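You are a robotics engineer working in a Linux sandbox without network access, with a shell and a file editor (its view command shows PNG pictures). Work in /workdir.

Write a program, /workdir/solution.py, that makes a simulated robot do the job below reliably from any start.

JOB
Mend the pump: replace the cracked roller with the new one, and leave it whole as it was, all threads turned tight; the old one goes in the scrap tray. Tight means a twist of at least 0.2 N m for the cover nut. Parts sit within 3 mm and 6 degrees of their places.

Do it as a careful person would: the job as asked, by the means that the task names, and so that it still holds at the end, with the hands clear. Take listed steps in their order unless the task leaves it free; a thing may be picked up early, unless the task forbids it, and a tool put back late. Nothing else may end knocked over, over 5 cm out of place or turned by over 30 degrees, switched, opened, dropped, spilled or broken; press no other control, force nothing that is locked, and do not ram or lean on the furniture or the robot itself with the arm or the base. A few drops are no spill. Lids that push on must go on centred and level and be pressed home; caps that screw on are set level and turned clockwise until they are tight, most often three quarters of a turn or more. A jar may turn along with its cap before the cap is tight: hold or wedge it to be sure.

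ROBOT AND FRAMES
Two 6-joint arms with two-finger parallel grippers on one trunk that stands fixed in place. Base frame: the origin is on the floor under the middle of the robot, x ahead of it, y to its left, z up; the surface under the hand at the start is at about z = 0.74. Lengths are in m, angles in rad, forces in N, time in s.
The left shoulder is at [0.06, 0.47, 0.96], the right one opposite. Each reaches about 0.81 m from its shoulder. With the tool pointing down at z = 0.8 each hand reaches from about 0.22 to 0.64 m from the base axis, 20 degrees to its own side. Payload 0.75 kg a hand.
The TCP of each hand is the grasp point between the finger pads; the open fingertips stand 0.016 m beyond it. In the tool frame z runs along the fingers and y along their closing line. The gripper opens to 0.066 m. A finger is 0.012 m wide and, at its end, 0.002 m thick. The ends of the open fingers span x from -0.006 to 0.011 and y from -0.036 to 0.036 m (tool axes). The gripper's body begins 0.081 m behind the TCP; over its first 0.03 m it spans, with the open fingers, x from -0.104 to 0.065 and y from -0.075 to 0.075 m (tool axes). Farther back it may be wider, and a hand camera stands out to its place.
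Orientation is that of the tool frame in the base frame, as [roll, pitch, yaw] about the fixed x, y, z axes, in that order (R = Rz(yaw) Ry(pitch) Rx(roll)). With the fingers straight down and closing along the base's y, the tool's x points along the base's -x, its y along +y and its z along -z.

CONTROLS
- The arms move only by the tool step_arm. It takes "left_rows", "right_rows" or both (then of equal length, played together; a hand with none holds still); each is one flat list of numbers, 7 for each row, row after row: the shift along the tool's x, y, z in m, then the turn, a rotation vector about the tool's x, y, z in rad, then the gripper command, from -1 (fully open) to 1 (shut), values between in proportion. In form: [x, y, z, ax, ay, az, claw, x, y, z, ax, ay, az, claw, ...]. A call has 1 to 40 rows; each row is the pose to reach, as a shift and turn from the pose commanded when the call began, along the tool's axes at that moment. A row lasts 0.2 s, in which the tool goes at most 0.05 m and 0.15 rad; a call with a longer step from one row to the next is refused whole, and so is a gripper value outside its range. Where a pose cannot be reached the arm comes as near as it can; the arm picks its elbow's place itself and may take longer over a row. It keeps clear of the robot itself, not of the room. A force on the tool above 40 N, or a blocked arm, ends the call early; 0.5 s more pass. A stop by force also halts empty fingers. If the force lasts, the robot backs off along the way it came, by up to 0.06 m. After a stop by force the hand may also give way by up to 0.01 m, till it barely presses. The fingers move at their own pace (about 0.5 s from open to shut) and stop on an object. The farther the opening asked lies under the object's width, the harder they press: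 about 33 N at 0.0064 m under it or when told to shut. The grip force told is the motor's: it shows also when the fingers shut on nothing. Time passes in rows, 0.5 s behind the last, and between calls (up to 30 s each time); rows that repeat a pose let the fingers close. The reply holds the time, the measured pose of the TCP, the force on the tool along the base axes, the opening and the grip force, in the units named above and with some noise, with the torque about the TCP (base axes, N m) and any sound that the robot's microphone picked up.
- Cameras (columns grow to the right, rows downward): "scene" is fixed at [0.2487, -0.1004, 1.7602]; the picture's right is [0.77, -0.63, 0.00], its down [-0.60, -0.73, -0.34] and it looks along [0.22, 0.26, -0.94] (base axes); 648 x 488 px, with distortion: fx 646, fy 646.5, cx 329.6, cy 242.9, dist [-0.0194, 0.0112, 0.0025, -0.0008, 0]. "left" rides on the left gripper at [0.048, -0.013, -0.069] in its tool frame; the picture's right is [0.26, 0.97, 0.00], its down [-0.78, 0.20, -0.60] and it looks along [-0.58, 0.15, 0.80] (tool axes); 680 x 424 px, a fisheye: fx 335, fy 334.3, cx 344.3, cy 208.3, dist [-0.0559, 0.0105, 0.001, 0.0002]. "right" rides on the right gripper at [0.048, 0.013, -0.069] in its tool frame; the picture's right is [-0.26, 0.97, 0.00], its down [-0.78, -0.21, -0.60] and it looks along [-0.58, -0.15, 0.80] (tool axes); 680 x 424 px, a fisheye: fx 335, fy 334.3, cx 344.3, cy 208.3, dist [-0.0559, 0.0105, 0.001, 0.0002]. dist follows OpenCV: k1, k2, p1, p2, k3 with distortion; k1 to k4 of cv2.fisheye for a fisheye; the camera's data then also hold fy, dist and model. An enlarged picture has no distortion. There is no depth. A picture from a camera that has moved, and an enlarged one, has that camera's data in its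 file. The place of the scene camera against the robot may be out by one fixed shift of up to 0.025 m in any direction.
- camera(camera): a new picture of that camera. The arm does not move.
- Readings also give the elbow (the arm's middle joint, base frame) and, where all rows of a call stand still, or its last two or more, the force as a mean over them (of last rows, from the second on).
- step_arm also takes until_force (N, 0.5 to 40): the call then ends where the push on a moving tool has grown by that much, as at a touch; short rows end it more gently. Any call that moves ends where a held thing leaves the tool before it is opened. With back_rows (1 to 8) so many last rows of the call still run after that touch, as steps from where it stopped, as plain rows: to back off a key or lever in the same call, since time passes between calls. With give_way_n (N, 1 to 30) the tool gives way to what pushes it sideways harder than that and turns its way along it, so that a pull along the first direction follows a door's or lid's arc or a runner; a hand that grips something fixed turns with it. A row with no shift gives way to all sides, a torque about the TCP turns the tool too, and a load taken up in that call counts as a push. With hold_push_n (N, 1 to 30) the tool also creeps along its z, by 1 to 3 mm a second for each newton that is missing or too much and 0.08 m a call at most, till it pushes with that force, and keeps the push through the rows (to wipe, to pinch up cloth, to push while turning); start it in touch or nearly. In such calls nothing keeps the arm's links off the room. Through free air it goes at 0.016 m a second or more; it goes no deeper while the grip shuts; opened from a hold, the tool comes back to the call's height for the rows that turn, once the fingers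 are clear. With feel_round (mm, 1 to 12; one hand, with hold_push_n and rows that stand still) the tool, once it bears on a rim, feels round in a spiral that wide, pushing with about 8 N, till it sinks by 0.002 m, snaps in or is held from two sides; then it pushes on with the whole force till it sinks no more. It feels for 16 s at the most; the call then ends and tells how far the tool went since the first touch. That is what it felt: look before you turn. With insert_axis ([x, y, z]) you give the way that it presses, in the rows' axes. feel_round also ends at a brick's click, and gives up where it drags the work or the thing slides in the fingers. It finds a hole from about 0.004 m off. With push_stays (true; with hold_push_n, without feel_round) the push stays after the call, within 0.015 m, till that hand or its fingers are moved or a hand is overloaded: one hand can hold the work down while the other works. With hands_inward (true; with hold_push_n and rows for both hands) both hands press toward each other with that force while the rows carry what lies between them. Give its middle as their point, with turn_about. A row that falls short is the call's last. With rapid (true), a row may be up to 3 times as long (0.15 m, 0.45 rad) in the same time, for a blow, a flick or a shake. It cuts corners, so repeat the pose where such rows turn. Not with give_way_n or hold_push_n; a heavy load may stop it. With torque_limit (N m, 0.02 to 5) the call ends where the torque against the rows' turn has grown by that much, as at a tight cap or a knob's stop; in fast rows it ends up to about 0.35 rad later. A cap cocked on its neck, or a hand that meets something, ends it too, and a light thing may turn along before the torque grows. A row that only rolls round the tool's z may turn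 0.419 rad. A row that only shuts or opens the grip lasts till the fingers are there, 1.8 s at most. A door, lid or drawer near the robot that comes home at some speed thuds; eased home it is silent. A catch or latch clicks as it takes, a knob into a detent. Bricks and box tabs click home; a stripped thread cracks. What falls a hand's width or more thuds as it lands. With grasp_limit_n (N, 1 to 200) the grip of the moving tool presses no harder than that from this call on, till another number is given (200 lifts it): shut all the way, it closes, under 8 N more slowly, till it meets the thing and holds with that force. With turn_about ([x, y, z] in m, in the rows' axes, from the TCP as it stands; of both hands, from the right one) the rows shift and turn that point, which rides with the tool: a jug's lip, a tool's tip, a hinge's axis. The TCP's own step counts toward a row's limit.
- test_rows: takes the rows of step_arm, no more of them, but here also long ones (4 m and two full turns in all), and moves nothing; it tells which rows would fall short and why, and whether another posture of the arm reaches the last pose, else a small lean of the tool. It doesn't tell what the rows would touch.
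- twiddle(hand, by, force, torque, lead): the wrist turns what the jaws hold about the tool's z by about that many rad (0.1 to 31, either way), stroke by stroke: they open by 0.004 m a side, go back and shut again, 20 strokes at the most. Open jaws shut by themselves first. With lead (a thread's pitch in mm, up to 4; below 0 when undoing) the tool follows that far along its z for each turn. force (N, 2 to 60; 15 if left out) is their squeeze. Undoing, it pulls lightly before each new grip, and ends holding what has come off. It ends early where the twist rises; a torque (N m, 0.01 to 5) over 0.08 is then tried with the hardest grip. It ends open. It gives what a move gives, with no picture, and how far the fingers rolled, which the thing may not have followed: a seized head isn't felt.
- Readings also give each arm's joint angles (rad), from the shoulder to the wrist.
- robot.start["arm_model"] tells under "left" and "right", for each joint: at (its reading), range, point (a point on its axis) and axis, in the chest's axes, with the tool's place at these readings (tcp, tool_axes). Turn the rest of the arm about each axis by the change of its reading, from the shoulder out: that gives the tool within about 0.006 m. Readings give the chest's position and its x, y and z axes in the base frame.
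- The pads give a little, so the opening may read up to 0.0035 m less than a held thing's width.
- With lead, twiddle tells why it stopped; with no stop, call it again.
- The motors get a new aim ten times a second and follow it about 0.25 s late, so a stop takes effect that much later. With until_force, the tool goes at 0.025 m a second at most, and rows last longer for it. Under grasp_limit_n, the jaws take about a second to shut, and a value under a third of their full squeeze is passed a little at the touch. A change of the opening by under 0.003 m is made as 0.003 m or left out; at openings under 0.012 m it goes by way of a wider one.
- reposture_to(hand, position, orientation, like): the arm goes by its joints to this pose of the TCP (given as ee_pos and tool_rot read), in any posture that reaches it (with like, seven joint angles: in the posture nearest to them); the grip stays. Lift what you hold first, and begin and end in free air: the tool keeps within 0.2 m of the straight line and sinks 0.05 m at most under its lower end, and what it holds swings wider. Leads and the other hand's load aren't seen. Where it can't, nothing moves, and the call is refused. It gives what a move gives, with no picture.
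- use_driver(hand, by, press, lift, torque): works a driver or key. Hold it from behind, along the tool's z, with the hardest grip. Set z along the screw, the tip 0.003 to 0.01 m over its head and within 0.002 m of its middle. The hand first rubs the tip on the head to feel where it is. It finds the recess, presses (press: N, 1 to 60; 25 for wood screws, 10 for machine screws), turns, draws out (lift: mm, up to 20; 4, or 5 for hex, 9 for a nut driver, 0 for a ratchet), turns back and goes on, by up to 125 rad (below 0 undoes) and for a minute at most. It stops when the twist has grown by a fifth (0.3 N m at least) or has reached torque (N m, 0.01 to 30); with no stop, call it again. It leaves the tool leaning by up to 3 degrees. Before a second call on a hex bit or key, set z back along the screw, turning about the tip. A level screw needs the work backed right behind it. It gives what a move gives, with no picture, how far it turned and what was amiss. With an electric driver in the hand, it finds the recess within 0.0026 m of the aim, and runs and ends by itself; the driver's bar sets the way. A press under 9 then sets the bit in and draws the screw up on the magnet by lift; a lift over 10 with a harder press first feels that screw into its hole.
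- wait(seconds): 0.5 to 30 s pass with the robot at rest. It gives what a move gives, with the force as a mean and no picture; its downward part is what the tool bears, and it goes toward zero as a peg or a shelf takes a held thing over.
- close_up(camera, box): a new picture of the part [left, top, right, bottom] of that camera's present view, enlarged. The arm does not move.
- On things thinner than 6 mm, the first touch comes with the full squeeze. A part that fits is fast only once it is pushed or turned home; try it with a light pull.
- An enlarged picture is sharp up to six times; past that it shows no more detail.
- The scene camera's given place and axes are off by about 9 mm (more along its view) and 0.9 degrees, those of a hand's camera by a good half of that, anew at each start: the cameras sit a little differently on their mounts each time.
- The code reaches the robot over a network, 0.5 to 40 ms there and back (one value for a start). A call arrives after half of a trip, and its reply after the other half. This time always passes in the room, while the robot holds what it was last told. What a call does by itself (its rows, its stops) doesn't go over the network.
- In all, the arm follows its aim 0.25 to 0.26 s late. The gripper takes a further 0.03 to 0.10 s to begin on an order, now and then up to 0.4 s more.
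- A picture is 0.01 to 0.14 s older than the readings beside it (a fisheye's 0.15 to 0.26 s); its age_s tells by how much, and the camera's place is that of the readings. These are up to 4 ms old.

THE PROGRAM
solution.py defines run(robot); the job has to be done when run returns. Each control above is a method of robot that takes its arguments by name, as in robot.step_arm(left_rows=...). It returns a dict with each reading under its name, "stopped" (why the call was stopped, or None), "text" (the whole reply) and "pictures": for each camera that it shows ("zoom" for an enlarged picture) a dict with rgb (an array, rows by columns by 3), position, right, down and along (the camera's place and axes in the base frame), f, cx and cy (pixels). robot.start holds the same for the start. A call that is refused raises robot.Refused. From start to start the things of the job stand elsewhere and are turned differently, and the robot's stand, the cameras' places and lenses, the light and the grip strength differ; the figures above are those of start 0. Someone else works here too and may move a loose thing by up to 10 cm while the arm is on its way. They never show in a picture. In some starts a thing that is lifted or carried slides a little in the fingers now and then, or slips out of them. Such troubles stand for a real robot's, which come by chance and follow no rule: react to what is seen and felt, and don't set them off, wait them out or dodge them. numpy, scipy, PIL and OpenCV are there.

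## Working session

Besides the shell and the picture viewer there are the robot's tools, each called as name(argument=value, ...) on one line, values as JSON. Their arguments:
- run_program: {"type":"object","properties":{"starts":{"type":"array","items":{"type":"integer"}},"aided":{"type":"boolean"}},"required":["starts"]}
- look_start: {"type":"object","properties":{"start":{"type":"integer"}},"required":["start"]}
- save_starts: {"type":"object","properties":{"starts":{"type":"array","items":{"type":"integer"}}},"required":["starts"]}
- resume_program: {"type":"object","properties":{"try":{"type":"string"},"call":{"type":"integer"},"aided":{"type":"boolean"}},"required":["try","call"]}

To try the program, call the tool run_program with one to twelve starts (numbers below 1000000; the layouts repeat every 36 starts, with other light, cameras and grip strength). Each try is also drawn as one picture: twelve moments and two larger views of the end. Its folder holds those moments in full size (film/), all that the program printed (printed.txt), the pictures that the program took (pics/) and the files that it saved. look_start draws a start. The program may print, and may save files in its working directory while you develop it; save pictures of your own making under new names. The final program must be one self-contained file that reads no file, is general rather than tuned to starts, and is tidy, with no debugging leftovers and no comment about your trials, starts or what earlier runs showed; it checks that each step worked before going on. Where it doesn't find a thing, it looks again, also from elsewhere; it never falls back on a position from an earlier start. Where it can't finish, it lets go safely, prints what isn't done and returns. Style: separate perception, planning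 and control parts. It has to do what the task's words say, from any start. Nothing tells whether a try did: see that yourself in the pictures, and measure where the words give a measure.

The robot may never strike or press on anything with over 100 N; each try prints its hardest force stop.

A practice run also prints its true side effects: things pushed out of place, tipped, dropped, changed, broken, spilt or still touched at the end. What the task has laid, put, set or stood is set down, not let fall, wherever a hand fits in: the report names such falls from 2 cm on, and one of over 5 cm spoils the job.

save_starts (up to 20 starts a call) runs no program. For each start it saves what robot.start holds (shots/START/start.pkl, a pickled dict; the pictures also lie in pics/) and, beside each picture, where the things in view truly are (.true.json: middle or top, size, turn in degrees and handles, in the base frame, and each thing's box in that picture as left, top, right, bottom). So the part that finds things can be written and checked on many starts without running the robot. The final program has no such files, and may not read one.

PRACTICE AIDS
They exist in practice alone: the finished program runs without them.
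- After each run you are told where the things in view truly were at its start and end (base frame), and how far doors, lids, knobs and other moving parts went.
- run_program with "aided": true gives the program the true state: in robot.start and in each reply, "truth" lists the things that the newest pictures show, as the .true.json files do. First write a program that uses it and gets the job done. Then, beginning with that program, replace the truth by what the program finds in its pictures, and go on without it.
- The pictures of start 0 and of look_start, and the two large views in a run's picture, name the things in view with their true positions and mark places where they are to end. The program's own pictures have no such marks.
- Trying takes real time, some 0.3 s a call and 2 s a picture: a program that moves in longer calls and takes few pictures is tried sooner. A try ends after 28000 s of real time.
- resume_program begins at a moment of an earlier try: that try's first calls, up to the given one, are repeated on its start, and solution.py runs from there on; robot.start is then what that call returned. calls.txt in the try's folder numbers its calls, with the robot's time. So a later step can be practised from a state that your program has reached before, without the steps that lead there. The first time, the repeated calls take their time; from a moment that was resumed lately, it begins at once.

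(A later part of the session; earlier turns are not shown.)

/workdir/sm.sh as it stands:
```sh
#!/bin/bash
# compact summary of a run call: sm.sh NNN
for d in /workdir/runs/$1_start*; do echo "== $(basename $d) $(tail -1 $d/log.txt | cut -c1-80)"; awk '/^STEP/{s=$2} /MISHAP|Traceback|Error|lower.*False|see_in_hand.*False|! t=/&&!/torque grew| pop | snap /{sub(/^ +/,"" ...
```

run_program(starts=[222,236,237,238,239,242,243,245,246,247,248,249])

```text
start 222: the program ran to its end; ended at 1136 s after 601 calls; force stops 0; side effects: none; picture: runs/049_start222/film.png
truly, at the start (base frame, m): pump drive middle [0.35, 0.122, 0.821], turned -95.0 degrees; roller middle [0.398, 0.359, 0.765], turned 37.0 degrees; roller middle [0.361, 0.099, 0.847], turned -95.0 degrees; roller middle [0.365, 0.142, 0.847], turned -95.0 degrees; roller plate middle [0.35, 0.122, 0.872], turned -95.0 degrees; pump cover middle [0.35, 0.122, 0.884], turned -95.0 degrees; shaft cap middle [0.35, 0.122, 0.891], turned -95.0 degrees; cover nut middle [0.358, 0.204, 0.858], turned -95.0 degrees; cover nut middle [0.343, 0.04, 0.858], turned -95.0 degrees; cracked roller middle [0.326, 0.124, 0.847], turned -95.0 degrees; scrap top [0.447, -0.071, 0.754], turned -96.0 degrees; sample label middle [0.436, -0.235, 0.815], turned -90.0 degrees; scrap tray middle [0.447, -0.071, 0.763], turned -96.0 degrees; blue kit board middle [0.373, 0.168, 0.745], turned -96.0 degrees; label feeder middle [0.471, -0.235, 0.777], turned -90.0 degrees; brown mailer left inner wall middle [0.315, -0.331, 0.741], turned to 0.0 degrees (shut 90.0, open 0.0)
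truly, at the end (base frame, m): pump drive middle [0.348, 0.122, 0.821], turned -95.0 degrees; roller middle [0.323, 0.124, 0.847], turned 3.0 degrees; roller middle [0.358, 0.099, 0.847], turned -95.0 degrees; roller middle [0.362, 0.142, 0.847], turned -95.0 degrees; roller plate middle [0.348, 0.122, 0.872], turned -95.0 degrees; pump cover middle [0.348, 0.121, 0.884], turned -95.0 degrees; shaft cap middle [0.348, 0.122, 0.891], turned -100.0 degrees; cover nut middle [0.355, 0.203, 0.858], turned 12.0 degrees; cover nut middle [0.34, 0.04, 0.858], turned -3.0 degrees; cracked roller middle [0.454, -0.081, 0.769], turned -116.0 degrees; scrap top [0.447, -0.071, 0.754], turned -96.0 degrees; sample label middle [0.436, -0.235, 0.815], turned -90.0 degrees; brown mailer left inner wall middle [0.315, -0.331, 0.741], turned to 0.0 degrees (shut 90.0, open 0.0); brown mailer left wall top middle [0.315, -0.365, 0.741], turned to 0.0 degrees (shut 90.0, open 0.0); brown mailer left outer wall middle [0.315, -0.4, 0.741], turned to 0.0 degrees (shut 90.0, open 0.0); brown mailer left front ear middle [0.218, -0.405, 0.741], turned to -0.0 degrees (shut 90.0, open 0.0)
truly, parts that move: brown mailer left inner wall turns from 90 (shut) to 0 (open) degrees: 0 at the start, 0 to 0 on the way, 0 at the end; brown mailer left wall top turns from 90 (shut) to 0 (open) degrees: 0 at the start, 0 to 0 on the way, 0 at the end; brown mailer left outer wall turns from 90 (shut) to 0 (open) degrees: 0 at the start, 0 to 0 on the way, 0 at the end; brown mailer left front ear turns from 90 (shut) to 0 (open) degrees: -0 at the start, -0 to -0 on the way, -0 at the end
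The pump is mended and closed, and the cracked roller is in the scrap tray.

start 236: the program ran to its end; ended at 1174 s after 655 calls; force stops 0; side effects: none; picture: runs/049_start236/film.png
truly, at the start (base frame, m): pump drive middle [0.398, 0.103, 0.821], turned -99.0 degrees; roller middle [0.299, 0.26, 0.765], turned -19.0 degrees; roller middle [0.414, 0.122, 0.847], turned -99.0 degrees; roller plate middle [0.398, 0.103, 0.872], turned -99.0 degrees; pump cover middle [0.398, 0.103, 0.884], turned -99.0 degrees; shaft cap middle [0.398, 0.103, 0.891], turned -99.0 degrees; cover nut middle [0.411, 0.184, 0.858], turned -99.0 degrees; cover nut middle [0.385, 0.022, 0.858], turned -99.0 degrees; cracked roller middle [0.373, 0.107, 0.847], turned -99.0 degrees; scrap top [0.433, -0.083, 0.754], turned -94.0 degrees; blue kit board middle [0.35, 0.154, 0.745], turned -94.0 degrees; sample label middle [0.436, -0.235, 0.815], turned -90.0 degrees; scrap tray middle [0.433, -0.083, 0.763], turned -94.0 degrees; label feeder middle [0.471, -0.235, 0.777], turned -90.0 degrees; brown mailer left inner wall middle [0.315, -0.331, 0.741], turned to 0.0 degrees (shut 90.0, open 0.0); brown mailer left wall top middle [0.315, -0.365, 0.741], turned to 0.0 degrees (shut 90.0, open 0.0)
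truly, at the end (base frame, m): pump drive middle [0.395, 0.103, 0.821], turned -99.0 degrees; roller middle [0.371, 0.107, 0.847], turned 14.0 degrees; roller middle [0.404, 0.08, 0.847], turned -99.0 degrees; roller middle [0.411, 0.122, 0.847], turned -99.0 degrees; roller plate middle [0.396, 0.103, 0.872], turned -100.0 degrees; pump cover middle [0.395, 0.103, 0.884], turned -99.0 degrees; shaft cap middle [0.395, 0.103, 0.891], turned -104.0 degrees; cover nut middle [0.408, 0.184, 0.858], turned 52.0 degrees; cover nut middle [0.382, 0.022, 0.858], turned 149.0 degrees; cracked roller middle [0.426, -0.102, 0.769], turned -24.0 degrees; scrap top [0.433, -0.083, 0.754], turned -94.0 degrees; sample label middle [0.436, -0.235, 0.815], turned -90.0 degrees; brown mailer left wall top middle [0.315, -0.365, 0.741], turned to 0.0 degrees (shut 90.0, open 0.0); brown mailer left inner wall middle [0.315, -0.331, 0.741], turned to 0.0 degrees (shut 90.0, open 0.0); brown mailer left outer wall middle [0.315, -0.4, 0.741], turned to 0.0 degrees (shut 90.0, open 0.0); brown mailer left front ear middle [0.218, -0.405, 0.741], turned to -0.0 degrees (shut 90.0, open 0.0)
truly, parts that move: brown mailer left inner wall turns from 90 (shut) to 0 (open) degrees: 0 at the start, 0 to 0 on the way, 0 at the end; brown mailer left wall top turns from 90 (shut) to 0 (open) degrees: 0 at the start, 0 to 0 on the way, 0 at the end; brown mailer left outer wall turns from 90 (shut) to 0 (open) degrees: 0 at the start, 0 to 0 on the way, 0 at the end; brown mailer left front ear turns from 90 (shut) to 0 (open) degrees: -0 at the start, -0 to -0 on the way, -0 at the end; brown mailer left back ear turns from 90 (shut) to 0 (open) degrees: 0 at the start, 0 to 0 on the way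, 0 at the end
The pump is mended and closed, and the cracked roller is in the scrap tray.

start 237: the program ran to its end; ended at 1287 s after 731 calls; force stops 0; side effects: none; picture: runs/049_start237/film.png
truly, at the start (base frame, m): pump drive middle [0.467, 0.194, 0.821], turned -103.0 degrees; roller middle [0.334, 0.228, 0.765], turned -76.0 degrees; roller middle [0.475, 0.171, 0.847], turned -103.0 degrees; roller plate middle [0.467, 0.194, 0.872], turned -103.0 degrees; pump cover middle [0.467, 0.194, 0.884], turned -103.0 degrees; shaft cap middle [0.467, 0.194, 0.891], turned -103.0 degrees; cover nut middle [0.486, 0.274, 0.858], turned -103.0 degrees; cover nut middle [0.449, 0.115, 0.858], turned -103.0 degrees; cracked roller middle [0.443, 0.2, 0.847], turned -103.0 degrees; scrap top [0.522, -0.017, 0.754], turned -89.0 degrees; blue kit board middle [0.416, 0.21, 0.745], turned -89.0 degrees; sample label middle [0.486, -0.185, 0.815], turned -90.0 degrees; scrap tray middle [0.522, -0.017, 0.763], turned -89.0 degrees; label feeder middle [0.521, -0.185, 0.777], turned -90.0 degrees; brown mailer left inner wall middle [0.365, -0.281, 0.741], turned to 0.0 degrees (shut 90.0, open 0.0)
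truly, at the end (base frame, m): pump drive middle [0.464, 0.195, 0.821], turned -104.0 degrees; roller middle [0.44, 0.201, 0.847], turned -41.0 degrees; roller middle [0.471, 0.171, 0.847], turned -103.0 degrees; roller middle [0.481, 0.213, 0.847], turned -103.0 degrees; roller plate middle [0.464, 0.195, 0.872], turned -103.0 degrees; pump cover middle [0.464, 0.194, 0.884], turned -104.0 degrees; shaft cap middle [0.464, 0.195, 0.891], turned -93.0 degrees; cover nut middle [0.484, 0.274, 0.858], turned 41.0 degrees; cover nut middle [0.445, 0.115, 0.858], turned 48.0 degrees; cracked roller middle [0.519, -0.012, 0.769], turned -107.0 degrees; scrap top [0.522, -0.018, 0.754], turned -89.0 degrees; brown mailer left front ear middle [0.268, -0.355, 0.741], turned to -0.0 degrees (shut 90.0, open 0.0); brown mailer left outer wall middle [0.365, -0.35, 0.741], turned to 0.0 degrees (shut 90.0, open 0.0); brown mailer left wall top middle [0.365, -0.315, 0.741], turned to 0.0 degrees (shut 90.0, open 0.0); brown mailer left inner wall middle [0.365, -0.281, 0.741], turned to 0.0 degrees (shut 90.0, open 0.0); sample label middle [0.486, -0.185, 0.815], turned -90.0 degrees
truly, parts that move: brown mailer left inner wall turns from 90 (shut) to 0 (open) degrees: 0 at the start, 0 to 0 on the way, 0 at the end; brown mailer left front ear turns from 90 (shut) to 0 (open) degrees: -0 at the start, -0 to -0 on the way, -0 at the end; brown mailer left outer wall turns from 90 (shut) to 0 (open) degrees: 0 at the start, 0 to 0 on the way, 0 at the end; brown mailer left wall top turns from 90 (shut) to 0 (open) degrees: 0 at the start, 0 to 0 on the way, 0 at the end
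The pump is mended and closed, and the cracked roller is in the scrap tray.

start 238: the program ran to its end; ended at 1191 s after 661 calls; force stops 0; side effects: none; picture: runs/049_start238/film.png
truly, at the start (base frame, m): pump drive middle [0.327, 0.134, 0.821], turned -91.0 degrees; roller middle [0.363, 0.324, 0.765], turned 21.0 degrees; roller middle [0.339, 0.112, 0.847], turned -91.0 degrees; roller middle [0.34, 0.156, 0.847], turned -91.0 degrees; roller plate middle [0.327, 0.134, 0.872], turned -91.0 degrees; pump cover middle [0.327, 0.134, 0.884], turned -91.0 degrees; shaft cap middle [0.327, 0.134, 0.891], turned -91.0 degrees; cover nut middle [0.329, 0.216, 0.858], turned -91.0 degrees; cover nut middle [0.325, 0.052, 0.858], turned -91.0 degrees; cracked roller middle [0.302, 0.135, 0.847], turned -91.0 degrees; scrap top [0.504, 0.099, 0.754], turned 22.0 degrees; blue kit board middle [0.385, 0.119, 0.745], turned -93.0 degrees; scrap tray middle [0.504, 0.099, 0.763], turned 22.0 degrees; sample label middle [0.436, -0.285, 0.815], turned -90.0 degrees; green lead middle [0.489, 0.495, 0.743]; label feeder middle [0.471, -0.285, 0.777], turned -90.0 degrees
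truly, at the end (base frame, m): pump drive middle [0.324, 0.134, 0.821], turned -91.0 degrees; roller middle [0.3, 0.134, 0.847], turned 45.0 degrees; roller middle [0.337, 0.112, 0.847], turned -92.0 degrees; roller middle [0.338, 0.155, 0.847], turned -92.0 degrees; roller plate middle [0.324, 0.134, 0.872], turned -92.0 degrees; pump cover middle [0.324, 0.133, 0.884], turned -91.0 degrees; shaft cap middle [0.324, 0.134, 0.891], turned -103.0 degrees; cover nut middle [0.326, 0.216, 0.858], turned 69.0 degrees; cover nut middle [0.322, 0.052, 0.858], turned 37.0 degrees; cracked roller middle [0.506, 0.097, 0.769], turned -127.0 degrees; scrap top [0.504, 0.098, 0.754], turned 22.0 degrees; sample label middle [0.436, -0.285, 0.815], turned -90.0 degrees; brown mailer left inner wall middle [0.315, -0.381, 0.741], turned to 0.0 degrees (shut 90.0, open 0.0); brown mailer left wall top middle [0.315, -0.415, 0.741], turned to 0.0 degrees (shut 90.0, open 0.0); brown mailer left outer wall middle [0.315, -0.45, 0.741], turned to 0.0 degrees (shut 90.0, open 0.0); label feeder middle [0.471, -0.285, 0.777], turned -90.0 degrees
truly, parts that move: brown mailer left inner wall turns from 90 (shut) to 0 (open) degrees: 0 at the start, 0 to 0 on the way, 0 at the end; brown mailer left wall top turns from 90 (shut) to 0 (open) degrees: 0 at the start, 0 to 0 on the way, 0 at the end; brown mailer left outer wall turns from 90 (shut) to 0 (open) degrees: 0 at the start, 0 to 0 on the way, 0 at the end
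The pump is mended and closed, and the cracked roller is in the scrap tray.

start 239: the program ran to its end; ended at 1236 s after 702 calls; force stops 0; side effects: none; picture: runs/049_start239/film.png
truly, at the start (base frame, m): pump drive middle [0.426, 0.2, 0.821], turned -101.0 degrees; roller middle [0.273, 0.165, 0.765], turned -106.0 degrees; roller middle [0.434, 0.176, 0.847], turned -101.0 degrees; roller plate middle [0.426, 0.2, 0.872], turned -101.0 degrees; pump cover middle [0.426, 0.2, 0.884], turned -101.0 degrees; shaft cap middle [0.426, 0.2, 0.891], turned -101.0 degrees; cover nut middle [0.442, 0.28, 0.858], turned -101.0 degrees; cover nut middle [0.41, 0.119, 0.858], turned -101.0 degrees; cracked roller middle [0.401, 0.204, 0.847], turned -101.0 degrees; scrap top [0.406, -0.02, 0.754], turned 125.0 degrees; scrap tray middle [0.406, -0.02, 0.763], turned 125.0 degrees; blue kit board middle [0.358, 0.125, 0.745], turned -92.0 degrees; sample label middle [0.436, -0.285, 0.815], turned -90.0 degrees; label feeder middle [0.471, -0.285, 0.777], turned -90.0 degrees
truly, at the end (base frame, m): pump drive middle [0.422, 0.201, 0.821], turned -100.0 degrees; roller middle [0.398, 0.205, 0.847], turned -62.0 degrees; roller middle [0.43, 0.177, 0.847], turned -100.0 degrees; roller middle [0.438, 0.22, 0.847], turned -100.0 degrees; roller plate middle [0.422, 0.201, 0.872], turned -100.0 degrees; pump cover middle [0.422, 0.2, 0.884], turned -100.0 degrees; shaft cap middle [0.422, 0.201, 0.891], turned -99.0 degrees; cover nut middle [0.436, 0.282, 0.858], turned -137.0 degrees; cover nut middle [0.407, 0.12, 0.858], turned 59.0 degrees; cracked roller middle [0.392, -0.017, 0.769], turned -145.0 degrees; scrap top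 [0.406, -0.02, 0.754], turned 125.0 degrees; sample label middle [0.436, -0.285, 0.815], turned -90.0 degrees; brown mailer left inner wall middle [0.315, -0.381, 0.741], turned to 0.0 degrees (shut 90.0, open 0.0); brown mailer left wall top middle [0.315, -0.415, 0.741], turned to 0.0 degrees (shut 90.0, open 0.0); brown mailer left outer wall middle [0.315, -0.45, 0.741], turned to 0.0 degrees (shut 90.0, open 0.0); label feeder middle [0.471, -0.285, 0.777], turned -90.0 degrees
truly, parts that move: brown mailer left inner wall turns from 90 (shut) to 0 (open) degrees: 0 at the start, 0 to 0 on the way, 0 at the end; brown mailer left wall top turns from 90 (shut) to 0 (open) degrees: 0 at the start, 0 to 0 on the way, 0 at the end; brown mailer left outer wall turns from 90 (shut) to 0 (open) degrees: 0 at the start, 0 to 0 on the way, 0 at the end; brown mailer left front ear turns from 90 (shut) to 0 (open) degrees: -0 at the start, -0 to -0 on the way, -0 at the end
The pump is mended and closed, and the cracked roller is in the scrap tray.

start 242: the program ran to its end; ended at 1384 s after 742 calls; force stops 0; side effects: none; picture: runs/049_start242/film.png
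truly, at the start (base frame, m): pump drive middle [0.358, 0.18, 0.821], turned -98.0 degrees; roller middle [0.475, 0.187, 0.765], turned 34.0 degrees; roller middle [0.367, 0.157, 0.847], turned -98.0 degrees; roller middle [0.373, 0.2, 0.847], turned -98.0 degrees; roller plate middle [0.358, 0.18, 0.872], turned -98.0 degrees; pump cover middle [0.358, 0.18, 0.884], turned -98.0 degrees; shaft cap middle [0.358, 0.18, 0.891], turned -98.0 degrees; cover nut middle [0.369, 0.261, 0.858], turned -98.0 degrees; cover nut middle [0.347, 0.099, 0.858], turned -98.0 degrees; cracked roller middle [0.333, 0.183, 0.847], turned -98.0 degrees; scrap top [0.46, -0.053, 0.754], turned -92.0 degrees; brown mailer left back ear middle [0.412, -0.405, 0.741], turned to 0.0 degrees (shut 90.0, open 0.0); brown mailer back wall middle [0.413, -0.54, 0.741], turned to -0.0 degrees (shut 90.0, open 0.0); brown mailer middle [0.315, -0.54, 0.741], turned -90.0 degrees; brown mailer left outer wall middle [0.315, -0.4, 0.741], turned to 0.0 degrees (shut 90.0, open 0.0); brown mailer left lid wing middle [0.511, -0.419, 0.741], turned to 0.0 degrees (shut 90.0, open 0.0)
truly, at the end (base frame, m): pump drive middle [0.356, 0.18, 0.821], turned -97.0 degrees; roller middle [0.332, 0.184, 0.847], turned 91.0 degrees; roller middle [0.366, 0.157, 0.847], turned -98.0 degrees; roller middle [0.371, 0.2, 0.847], turned -97.0 degrees; roller plate middle [0.356, 0.18, 0.872], turned -98.0 degrees; pump cover middle [0.357, 0.181, 0.884], turned -97.0 degrees; shaft cap middle [0.356, 0.18, 0.891], turned -99.0 degrees; cover nut middle [0.366, 0.262, 0.858], turned 58.0 degrees; cover nut middle [0.346, 0.099, 0.858], turned 173.0 degrees; cracked roller middle [0.468, -0.06, 0.765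], turned -142.0 degrees; scrap top [0.46, -0.053, 0.754], turned -92.0 degrees; sample label middle [0.436, -0.235, 0.815], turned -90.0 degrees; brown mailer left wall top middle [0.315, -0.365, 0.741], turned to 0.0 degrees (shut 90.0, open 0.0); brown mailer left inner wall middle [0.315, -0.331, 0.741], turned to 0.0 degrees (shut 90.0, open 0.0); brown mailer left outer wall middle [0.315, -0.4, 0.741], turned to 0.0 degrees (shut 90.0, open 0.0); brown mailer left front ear middle [0.218, -0.405, 0.741], turned to -0.0 degrees (shut 90.0, open 0.0)
truly, parts that move: brown mailer left back ear turns from 90 (shut) to 0 (open) degrees: 0 at the start, 0 to 0 on the way, 0 at the end; brown mailer back wall turns from 90 (shut) to 0 (open) degrees: -0 at the start, -0 to -0 on the way, -0 at the end; brown mailer left outer wall turns from 90 (shut) to 0 (open) degrees: 0 at the start, 0 to 0 on the way, 0 at the end; brown mailer left lid wing turns from 90 (shut) to 0 (open) degrees: 0 at the start, 0 to 0 on the way, 0 at the end; brown mailer left wall top turns from 90 (shut) to 0 (open) degrees: 0 at the start, 0 to 0 on the way, 0 at the end; brown mailer left inner wall turns from 90 (shut) to 0 (open) degrees: 0 at the start, 0 to 0 on the way, 0 at the end; brown mailer left front ear turns from 90 (shut) to 0 (open) degrees: -0 at the start, -0 to -0 on the way, -0 at the end
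The pump is mended and closed, and the cracked roller is in the scrap tray.

start 243: the program ran to its end; ended at 1308 s after 774 calls; force stops 0; side effects: none; picture: runs/049_start243/film.png
truly, at the start (base frame, m): pump drive middle [0.382, 0.079, 0.821], turned -60.0 degrees; roller middle [0.32, 0.286, 0.765], turned 3.0 degrees; roller middle [0.382, 0.104, 0.847], turned -60.0 degrees; roller plate middle [0.382, 0.079, 0.872], turned -60.0 degrees; pump cover middle [0.382, 0.079, 0.884], turned -60.0 degrees; shaft cap middle [0.382, 0.079, 0.891], turned -60.0 degrees; cover nut middle [0.342, 0.15, 0.858], turned -60.0 degrees; cover nut middle [0.423, 0.008, 0.858], turned -60.0 degrees; cracked roller middle [0.36, 0.067, 0.847], turned -60.0 degrees; scrap top [0.521, -0.124, 0.754], turned -88.0 degrees; sample label middle [0.486, -0.285, 0.815], turned -90.0 degrees; blue kit board middle [0.415, 0.103, 0.745], turned -88.0 degrees; scrap tray middle [0.521, -0.124, 0.763], turned -88.0 degrees; label feeder middle [0.521, -0.285, 0.777], turned -90.0 degrees; brown mailer left inner wall middle [0.365, -0.381, 0.741], turned to 0.0 degrees (shut 90.0, open 0.0)
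truly, at the end (base frame, m): pump drive middle [0.379, 0.079, 0.821], turned -61.0 degrees; roller middle [0.358, 0.067, 0.847], turned 64.0 degrees; roller middle [0.401, 0.066, 0.847], turned -61.0 degrees; roller middle [0.38, 0.104, 0.847], turned -61.0 degrees; roller plate middle [0.38, 0.079, 0.872], turned -61.0 degrees; pump cover middle [0.379, 0.079, 0.884], turned -62.0 degrees; shaft cap middle [0.379, 0.079, 0.891], turned -54.0 degrees; cover nut middle [0.34, 0.151, 0.858], turned 71.0 degrees; cover nut middle [0.418, 0.007, 0.858], turned -145.0 degrees; cracked roller middle [0.522, -0.123, 0.769], turned -118.0 degrees; scrap top [0.521, -0.124, 0.754], turned -88.0 degrees; sample label middle [0.486, -0.285, 0.815], turned -90.0 degrees; brown mailer left inner wall middle [0.365, -0.381, 0.741], turned to 0.0 degrees (shut 90.0, open 0.0); brown mailer left wall top middle [0.365, -0.415, 0.741], turned to 0.0 degrees (shut 90.0, open 0.0); brown mailer left front ear middle [0.268, -0.455, 0.741], turned to -0.0 degrees (shut 90.0, open 0.0); brown mailer left outer wall middle [0.365, -0.45, 0.741], turned to 0.0 degrees (shut 90.0, open 0.0)
truly, parts that move: brown mailer left inner wall turns from 90 (shut) to 0 (open) degrees: 0 at the start, 0 to 0 on the way, 0 at the end; brown mailer left wall top turns from 90 (shut) to 0 (open) degrees: 0 at the start, 0 to 0 on the way, 0 at the end; brown mailer left front ear turns from 90 (shut) to 0 (open) degrees: -0 at the start, -0 to -0 on the way, -0 at the end; brown mailer left outer wall turns from 90 (shut) to 0 (open) degrees: 0 at the start, 0 to 0 on the way, 0 at the end
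The pump is mended and closed, and the cracked roller is in the scrap tray.

start 245: the program ran to its end; ended at 1324 s after 737 calls; force stops 0; side effects: none; picture: runs/049_start245/film.png
truly, at the start (base frame, m): pump drive middle [0.411, 0.033, 0.821], turned -114.0 degrees; roller middle [0.28, 0.18, 0.765], turned -140.0 degrees; roller middle [0.414, 0.008, 0.847], turned -114.0 degrees; roller plate middle [0.411, 0.033, 0.872], turned -114.0 degrees; pump cover middle [0.411, 0.033, 0.884], turned -114.0 degrees; shaft cap middle [0.411, 0.033, 0.891], turned -114.0 degrees; cover nut middle [0.445, 0.108, 0.858], turned -114.0 degrees; cover nut middle [0.378, -0.042, 0.858], turned -114.0 degrees; cracked roller middle [0.389, 0.043, 0.847], turned -114.0 degrees; scrap top [0.471, -0.158, 0.754], turned -92.0 degrees; blue kit board middle [0.381, 0.076, 0.745], turned -92.0 degrees; sample label middle [0.436, -0.335, 0.815], turned -90.0 degrees; scrap tray middle [0.471, -0.158, 0.763], turned -92.0 degrees; label feeder middle [0.471, -0.335, 0.777], turned -90.0 degrees
truly, at the end (base frame, m): pump drive middle [0.388, 0.035, 0.821], turned -126.0 degrees; roller middle [0.369, 0.049, 0.847], turned -137.0 degrees; roller middle [0.386, 0.01, 0.847], turned -127.0 degrees; roller middle [0.411, 0.045, 0.847], turned -127.0 degrees; roller plate middle [0.389, 0.035, 0.872], turned -127.0 degrees; pump cover middle [0.389, 0.035, 0.884], turned -126.0 degrees; shaft cap middle [0.388, 0.035, 0.891], turned -122.0 degrees; cover nut middle [0.437, 0.101, 0.858], turned 25.0 degrees; cover nut middle [0.34, -0.032, 0.858], turned -65.0 degrees; cracked roller middle [0.472, -0.157, 0.769], turned 130.0 degrees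; scrap top [0.471, -0.158, 0.754], turned -92.0 degrees; sample label middle [0.436, -0.335, 0.815], turned -90.0 degrees; label feeder middle [0.471, -0.335, 0.777], turned -90.0 degrees; brown mailer left inner wall middle [0.315, -0.431, 0.741], turned to 0.0 degrees (shut 90.0, open 0.0); brown mailer left wall top middle [0.315, -0.465, 0.741], turned to 0.0 degrees (shut 90.0, open 0.0); brown mailer left outer wall middle [0.315, -0.5, 0.741], turned to 0.0 degrees (shut 90.0, open 0.0)
truly, parts that move: brown mailer left inner wall turns from 90 (shut) to 0 (open) degrees: 0 at the start, 0 to 0 on the way, 0 at the end; brown mailer left wall top turns from 90 (shut) to 0 (open) degrees: 0 at the start, 0 to 0 on the way, 0 at the end; brown mailer left outer wall turns from 90 (shut) to 0 (open) degrees: 0 at the start, 0 to 0 on the way, 0 at the end
The pump is mended and closed, and the cracked roller is in the scrap tray.

start 246: the program ran to its end; ended at 1098 s after 592 calls; force stops 0; side effects: none; picture: runs/049_start246/film.png
truly, at the start (base frame, m): pump drive middle [0.511, 0.286, 0.821], turned -76.0 degrees; roller middle [0.376, 0.204, 0.765], turned -33.0 degrees; roller middle [0.528, 0.268, 0.847], turned -76.0 degrees; roller middle [0.517, 0.31, 0.847], turned -76.0 degrees; roller plate middle [0.511, 0.286, 0.872], turned -76.0 degrees; pump cover middle [0.511, 0.286, 0.884], turned -76.0 degrees; shaft cap middle [0.511, 0.286, 0.891], turned -76.0 degrees; cover nut middle [0.491, 0.365, 0.858], turned -76.0 degrees; cover nut middle [0.531, 0.206, 0.858], turned -76.0 degrees; cracked roller middle [0.486, 0.28, 0.847], turned -76.0 degrees; scrap top [0.493, 0.041, 0.754], turned -18.0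 degrees; brown mailer middle [0.365, -0.49, 0.741], turned -90.0 degrees; brown mailer back wall middle [0.463, -0.49, 0.741], turned to -0.0 degrees (shut 90.0, open 0.0); brown mailer left outer wall middle [0.365, -0.35, 0.741], turned to 0.0 degrees (shut 90.0, open 0.0); brown mailer front wall middle [0.267, -0.49, 0.741], turned to 0.0 degrees (shut 90.0, open 0.0); brown mailer left back ear middle [0.462, -0.355, 0.741], turned to 0.0 degrees (shut 90.0, open 0.0)
truly, at the end (base frame, m): pump drive middle [0.509, 0.285, 0.821], turned -75.0 degrees; roller middle [0.485, 0.279, 0.847], turned 26.0 degrees; roller middle [0.526, 0.267, 0.847], turned -76.0 degrees; roller middle [0.515, 0.31, 0.847], turned -75.0 degrees; roller plate middle [0.509, 0.285, 0.872], turned -76.0 degrees; pump cover middle [0.509, 0.284, 0.884], turned -75.0 degrees; shaft cap middle [0.509, 0.285, 0.891], turned -84.0 degrees; cover nut middle [0.488, 0.365, 0.858], turned 52.0 degrees; cover nut middle [0.53, 0.206, 0.858], turned 90.0 degrees; cracked roller middle [0.485, 0.052, 0.769], turned -135.0 degrees; scrap top [0.493, 0.041, 0.754], turned -18.0 degrees; brown mailer left front ear middle [0.268, -0.355, 0.741], turned to -0.0 degrees (shut 90.0, open 0.0); brown mailer left outer wall middle [0.365, -0.35, 0.741], turned to 0.0 degrees (shut 90.0, open 0.0); brown mailer left wall top middle [0.365, -0.315, 0.741], turned to 0.0 degrees (shut 90.0, open 0.0); brown mailer left inner wall middle [0.365, -0.281, 0.741], turned to 0.0 degrees (shut 90.0, open 0.0); sample label middle [0.486, -0.185, 0.815], turned -90.0 degrees
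truly, parts that move: brown mailer back wall turns from 90 (shut) to 0 (open) degrees: -0 at the start, -0 to -0 on the way, -0 at the end; brown mailer left outer wall turns from 90 (shut) to 0 (open) degrees: 0 at the start, 0 to 0 on the way, 0 at the end; brown mailer front wall turns from 90 (shut) to 0 (open) degrees: 0 at the start, 0 to 0 on the way, 0 at the end; brown mailer left back ear turns from 90 (shut) to 0 (open) degrees: 0 at the start, 0 to 0 on the way, 0 at the end; brown mailer left front ear turns from 90 (shut) to 0 (open) degrees: -0 at the start, -0 to -0 on the way, -0 at the end; brown mailer left wall top turns from 90 (shut) to 0 (open) degrees: 0 at the start, 0 to 0 on the way, 0 at the end; brown mailer left inner wall turns from 90 (shut) to 0 (open) degrees: 0 at the start, 0 to 0 on the way, 0 at the end
The pump is mended and closed, and the cracked roller is in the scrap tray.

start 247: the program ran to its end; ended at 1254 s after 709 calls; force stops 0; side effects: none; picture: runs/049_start247/film.png
truly, at the start (base frame, m): pump drive middle [0.402, 0.034, 0.821], turned -127.0 degrees; roller middle [0.264, 0.285, 0.765], turned -9.0 degrees; roller middle [0.399, 0.01, 0.847], turned -127.0 degrees; roller middle [0.425, 0.044, 0.847], turned -127.0 degrees; roller plate middle [0.402, 0.034, 0.872], turned -127.0 degrees; pump cover middle [0.402, 0.034, 0.884], turned -127.0 degrees; shaft cap middle [0.402, 0.034, 0.891], turned -127.0 degrees; cover nut middle [0.451, 0.1, 0.858], turned -127.0 degrees; cover nut middle [0.352, -0.031, 0.858], turned -127.0 degrees; cracked roller middle [0.382, 0.049, 0.847], turned -127.0 degrees; scrap top [0.475, -0.155, 0.754], turned -86.0 degrees; blue kit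 board middle [0.36, 0.068, 0.745], turned -86.0 degrees; scrap tray middle [0.475, -0.155, 0.763], turned -86.0 degrees; sample label middle [0.436, -0.335, 0.815], turned -90.0 degrees; label feeder middle [0.471, -0.335, 0.777], turned -90.0 degrees
truly, at the end (base frame, m): pump drive middle [0.398, 0.036, 0.821], turned -127.0 degrees; roller middle [0.378, 0.051, 0.847], turned -5.0 degrees; roller middle [0.395, 0.011, 0.847], turned -128.0 degrees; roller middle [0.421, 0.045, 0.847], turned -127.0 degrees; roller plate middle [0.398, 0.036, 0.872], turned -127.0 degrees; pump cover middle [0.397, 0.036, 0.884], turned -127.0 degrees; shaft cap middle [0.398, 0.036, 0.891], turned -129.0 degrees; cover nut middle [0.448, 0.101, 0.858], turned -161.0 degrees; cover nut middle [0.348, -0.029, 0.858], turned 15.0 degrees; cracked roller middle [0.476, -0.155, 0.769], turned 131.0 degrees; scrap top [0.475, -0.155, 0.754], turned -86.0 degrees; sample label middle [0.436, -0.335, 0.815], turned -90.0 degrees; brown mailer left inner wall middle [0.315, -0.431, 0.741], turned to 0.0 degrees (shut 90.0, open 0.0); brown mailer left wall top middle [0.315, -0.465, 0.741], turned to 0.0 degrees (shut 90.0, open 0.0); label feeder middle [0.471, -0.335, 0.777], turned -90.0 degrees; brown mailer left outer wall middle [0.315, -0.5, 0.741], turned to 0.0 degrees (shut 90.0, open 0.0)
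truly, parts that move: brown mailer left inner wall turns from 90 (shut) to 0 (open) degrees: 0 at the start, 0 to 0 on the way, 0 at the end; brown mailer left wall top turns from 90 (shut) to 0 (open) degrees: 0 at the start, 0 to 0 on the way, 0 at the end; brown mailer left outer wall turns from 90 (shut) to 0 (open) degrees: 0 at the start, 0 to 0 on the way, 0 at the end
The pump is mended and closed, and the cracked roller is in the scrap tray.

start 248: the program ran to its end; ended at 1140 s after 623 calls; force stops 0; side effects: none; picture: runs/049_start248/film.png
truly, at the start (base frame, m): pump drive middle [0.461, 0.22, 0.821], turned -90.0 degrees; roller middle [0.39, 0.041, 0.765], turned -65.0 degrees; roller plate middle [0.461, 0.22, 0.872], turned -90.0 degrees; pump cover middle [0.461, 0.22, 0.884], turned -90.0 degrees; shaft cap middle [0.461, 0.22, 0.891], turned -90.0 degrees; cover nut middle [0.462, 0.302, 0.858], turned -90.0 degrees; cover nut middle [0.461, 0.138, 0.858], turned -90.0 degrees; cracked roller middle [0.436, 0.221, 0.847], turned -90.0 degrees; scrap top [0.459, -0.038, 0.754], turned 13.0 degrees; scrap tray middle [0.459, -0.038, 0.763], turned 13.0 degrees; blue kit board middle [0.415, 0.128, 0.745], turned -82.0 degrees; sample label middle [0.436, -0.285, 0.815], turned -90.0 degrees; label feeder middle [0.471, -0.285, 0.777], turned -90.0 degrees
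truly, at the end (base frame, m): pump drive middle [0.458, 0.22, 0.821], turned -91.0 degrees; roller middle [0.433, 0.22, 0.847], turned -13.0 degrees; roller middle [0.47, 0.198, 0.847], turned -91.0 degrees; roller middle [0.471, 0.241, 0.847], turned -91.0 degrees; roller plate middle [0.458, 0.219, 0.872], turned -91.0 degrees; pump cover middle [0.458, 0.22, 0.884], turned -91.0 degrees; shaft cap middle [0.458, 0.22, 0.891], turned -92.0 degrees; cover nut middle [0.46, 0.302, 0.858], turned 52.0 degrees; cover nut middle [0.456, 0.138, 0.858], turned 60.0 degrees; cracked roller middle [0.446, -0.04, 0.769], turned -144.0 degrees; scrap top [0.459, -0.038, 0.754], turned 13.0 degrees; sample label middle [0.436, -0.285, 0.815], turned -90.0 degrees; brown mailer left inner wall middle [0.315, -0.381, 0.741], turned to 0.0 degrees (shut 90.0, open 0.0); brown mailer left wall top middle [0.315, -0.415, 0.741], turned to 0.0 degrees (shut 90.0, open 0.0); brown mailer left outer wall middle [0.315, -0.45, 0.741], turned to 0.0 degrees (shut 90.0, open 0.0); label feeder middle [0.471, -0.285, 0.777], turned -90.0 degrees
truly, parts that move: brown mailer left inner wall turns from 90 (shut) to 0 (open) degrees: 0 at the start, 0 to 0 on the way, 0 at the end; brown mailer left wall top turns from 90 (shut) to 0 (open) degrees: 0 at the start, 0 to 0 on the way, 0 at the end; brown mailer left outer wall turns from 90 (shut) to 0 (open) degrees: 0 at the start, 0 to 0 on the way, 0 at the end; brown mailer left front ear turns from 90 (shut) to 0 (open) degrees: -0 at the start, -0 to -0 on the way, -0 at the end; brown mailer left back ear turns from 90 (shut) to 0 (open) degrees: 0 at the start, 0 to 0 on the way, 0 at the end
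The pump is mended and closed, and the cracked roller is in the scrap tray.

start 249: the program ran to its end; ended at 1268 s after 682 calls; force stops 0; side effects: none; picture: runs/049_start249/film.png
truly, at the start (base frame, m): pump drive middle [0.384, 0.177, 0.821], turned -91.0 degrees; roller middle [0.412, 0.511, 0.765], turned 38.0 degrees; roller middle [0.396, 0.155, 0.847], turned -91.0 degrees; roller middle [0.397, 0.198, 0.847], turned -91.0 degrees; roller plate middle [0.384, 0.177, 0.872], turned -91.0 degrees; pump cover middle [0.384, 0.177, 0.884], turned -91.0 degrees; shaft cap middle [0.384, 0.177, 0.891], turned -91.0 degrees; cover nut middle [0.385, 0.259, 0.858], turned -91.0 degrees; cover nut middle [0.383, 0.095, 0.858], turned -91.0 degrees; cracked roller middle [0.359, 0.177, 0.847], turned -91.0 degrees; scrap top [0.569, 0.225, 0.754], turned -157.0 degrees; sample label middle [0.536, -0.135, 0.815], turned -90.0 degrees; brown mailer left inner wall middle [0.415, -0.231, 0.741], turned to 0.0 degrees (shut 90.0, open 0.0); blue kit board middle [0.429, 0.285, 0.745], turned -89.0 degrees; label feeder middle [0.571, -0.135, 0.777], turned -90.0 degrees; brown mailer left wall top middle [0.415, -0.265, 0.741], turned to 0.0 degrees (shut 90.0, open 0.0)
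truly, at the end (base frame, m): pump drive middle [0.381, 0.176, 0.821], turned -92.0 degrees; roller middle [0.356, 0.176, 0.847], turned 28.0 degrees; roller middle [0.392, 0.154, 0.847], turned -93.0 degrees; roller middle [0.394, 0.197, 0.847], turned -92.0 degrees; roller plate middle [0.381, 0.175, 0.872], turned -92.0 degrees; pump cover middle [0.381, 0.175, 0.884], turned -92.0 degrees; shaft cap middle [0.381, 0.176, 0.891], turned -84.0 degrees; cover nut middle [0.383, 0.258, 0.858], turned 168.0 degrees; cover nut middle [0.378, 0.094, 0.858], turned -178.0 degrees; cracked roller middle [0.571, 0.224, 0.769], turned -116.0 degrees; scrap top [0.569, 0.225, 0.754], turned -157.0 degrees; brown mailer left front ear middle [0.318, -0.305, 0.741], turned to -0.0 degrees (shut 90.0, open 0.0); brown mailer front wall middle [0.317, -0.44, 0.741], turned to 0.0 degrees (shut 90.0, open 0.0); brown mailer left outer wall middle [0.415, -0.3, 0.741], turned to 0.0 degrees (shut 90.0, open 0.0); brown mailer middle [0.415, -0.44, 0.741], turned -90.0 degrees; brown mailer left wall top middle [0.415, -0.265, 0.741], turned to 0.0 degrees (shut 90.0, open 0.0)
truly, parts that move: brown mailer left inner wall turns from 90 (shut) to 0 (open) degrees: 0 at the start, 0 to 0 on the way, 0 at the end; brown mailer left wall top turns from 90 (shut) to 0 (open) degrees: 0 at the start, 0 to 0 on the way, 0 at the end; brown mailer left front ear turns from 90 (shut) to 0 (open) degrees: -0 at the start, -0 to -0 on the way, -0 at the end; brown mailer front wall turns from 90 (shut) to 0 (open) degrees: 0 at the start, 0 to 0 on the way, 0 at the end; brown mailer left outer wall turns from 90 (shut) to 0 (open) degrees: 0 at the start, 0 to 0 on the way, 0 at the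 end
The pump is mended and closed, and the cracked roller is in the scrap tray.
```

```bash
cd /workdir; cp -r src src_049; ./sm.sh 049
```

```text
== 049_start222 END t=1136
  wring 0.3368 0.3229
== 049_start236 END t=1174
  [10] L287 MISHAP Mishap('the shaft cap is not home') t=640
  [13] L413 = lower right cover nut . 0.1060 0.0060 -> False 
  wring 0.3325 0.2957 0.3631
== 049_start237 END t=1287
  [10] L291 = lower shaft cap . 0.1330 0.0120 -> False 
  [12] L358 = lower left cover nut . 0.1060 0.0060 -> False 
  wring 0.3017 0.3592 0.3165 0.3242
== 049_start238 END t=1191
  [9] L253 = lower roller plate . 0.1120 0.0060 -> False 
  wring 0.3255 0.3275
== 049_start239 END t=1236
  [12] L341 = lower left cover nut . 0.1060 0.0060 -> False 
  wring 0.3310 0.3389
== 049_start242 END t=1384
  [11] L328 = lower cover . 0.0950 0.0060 -> False 
  [12] L354 MISHAP Mishap('the left cover nut is no longer where it was') t=797
  wring 0.3234 0.3280
== 049_start243 END t=1308
  wring 0.3203 0.3288
== 049_start245 END t=1324
  [8] L251 MISHAP Mishap('the new roller is no longer where it was') t=683
  [13] L462 = lower right cover nut . 0.1060 0.0060 -> False 
  wring 0.3244 0.3274
== 049_start246 END t=1098
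  wring 0.3329 0.3579
== 049_start247 END t=1254
  [8] L247 = lower new roller . 0.0820 0.0060 -> False 
  [9] L288 = lower roller plate . 0.1120 0.0060 -> False 
  [13] L428 = lower right cover nut . 0.1060 0.0060 -> False 
  wring 0.3301 0.3234
== 049_start248 END t=1140
  [13] L399 = lower right cover nut . 0.1060 0.0060 -> False 
  wring 0.3201 0.3371
== 049_start249 END t=1268
  [8] L235 MISHAP Mishap('the new roller is no longer where it was') t=612
  [10] L332 = see_in_hand shaft cap -> False 
  [10] L335 = see_in_hand shaft cap -> False 
  wring 0.3293 0.3216
```

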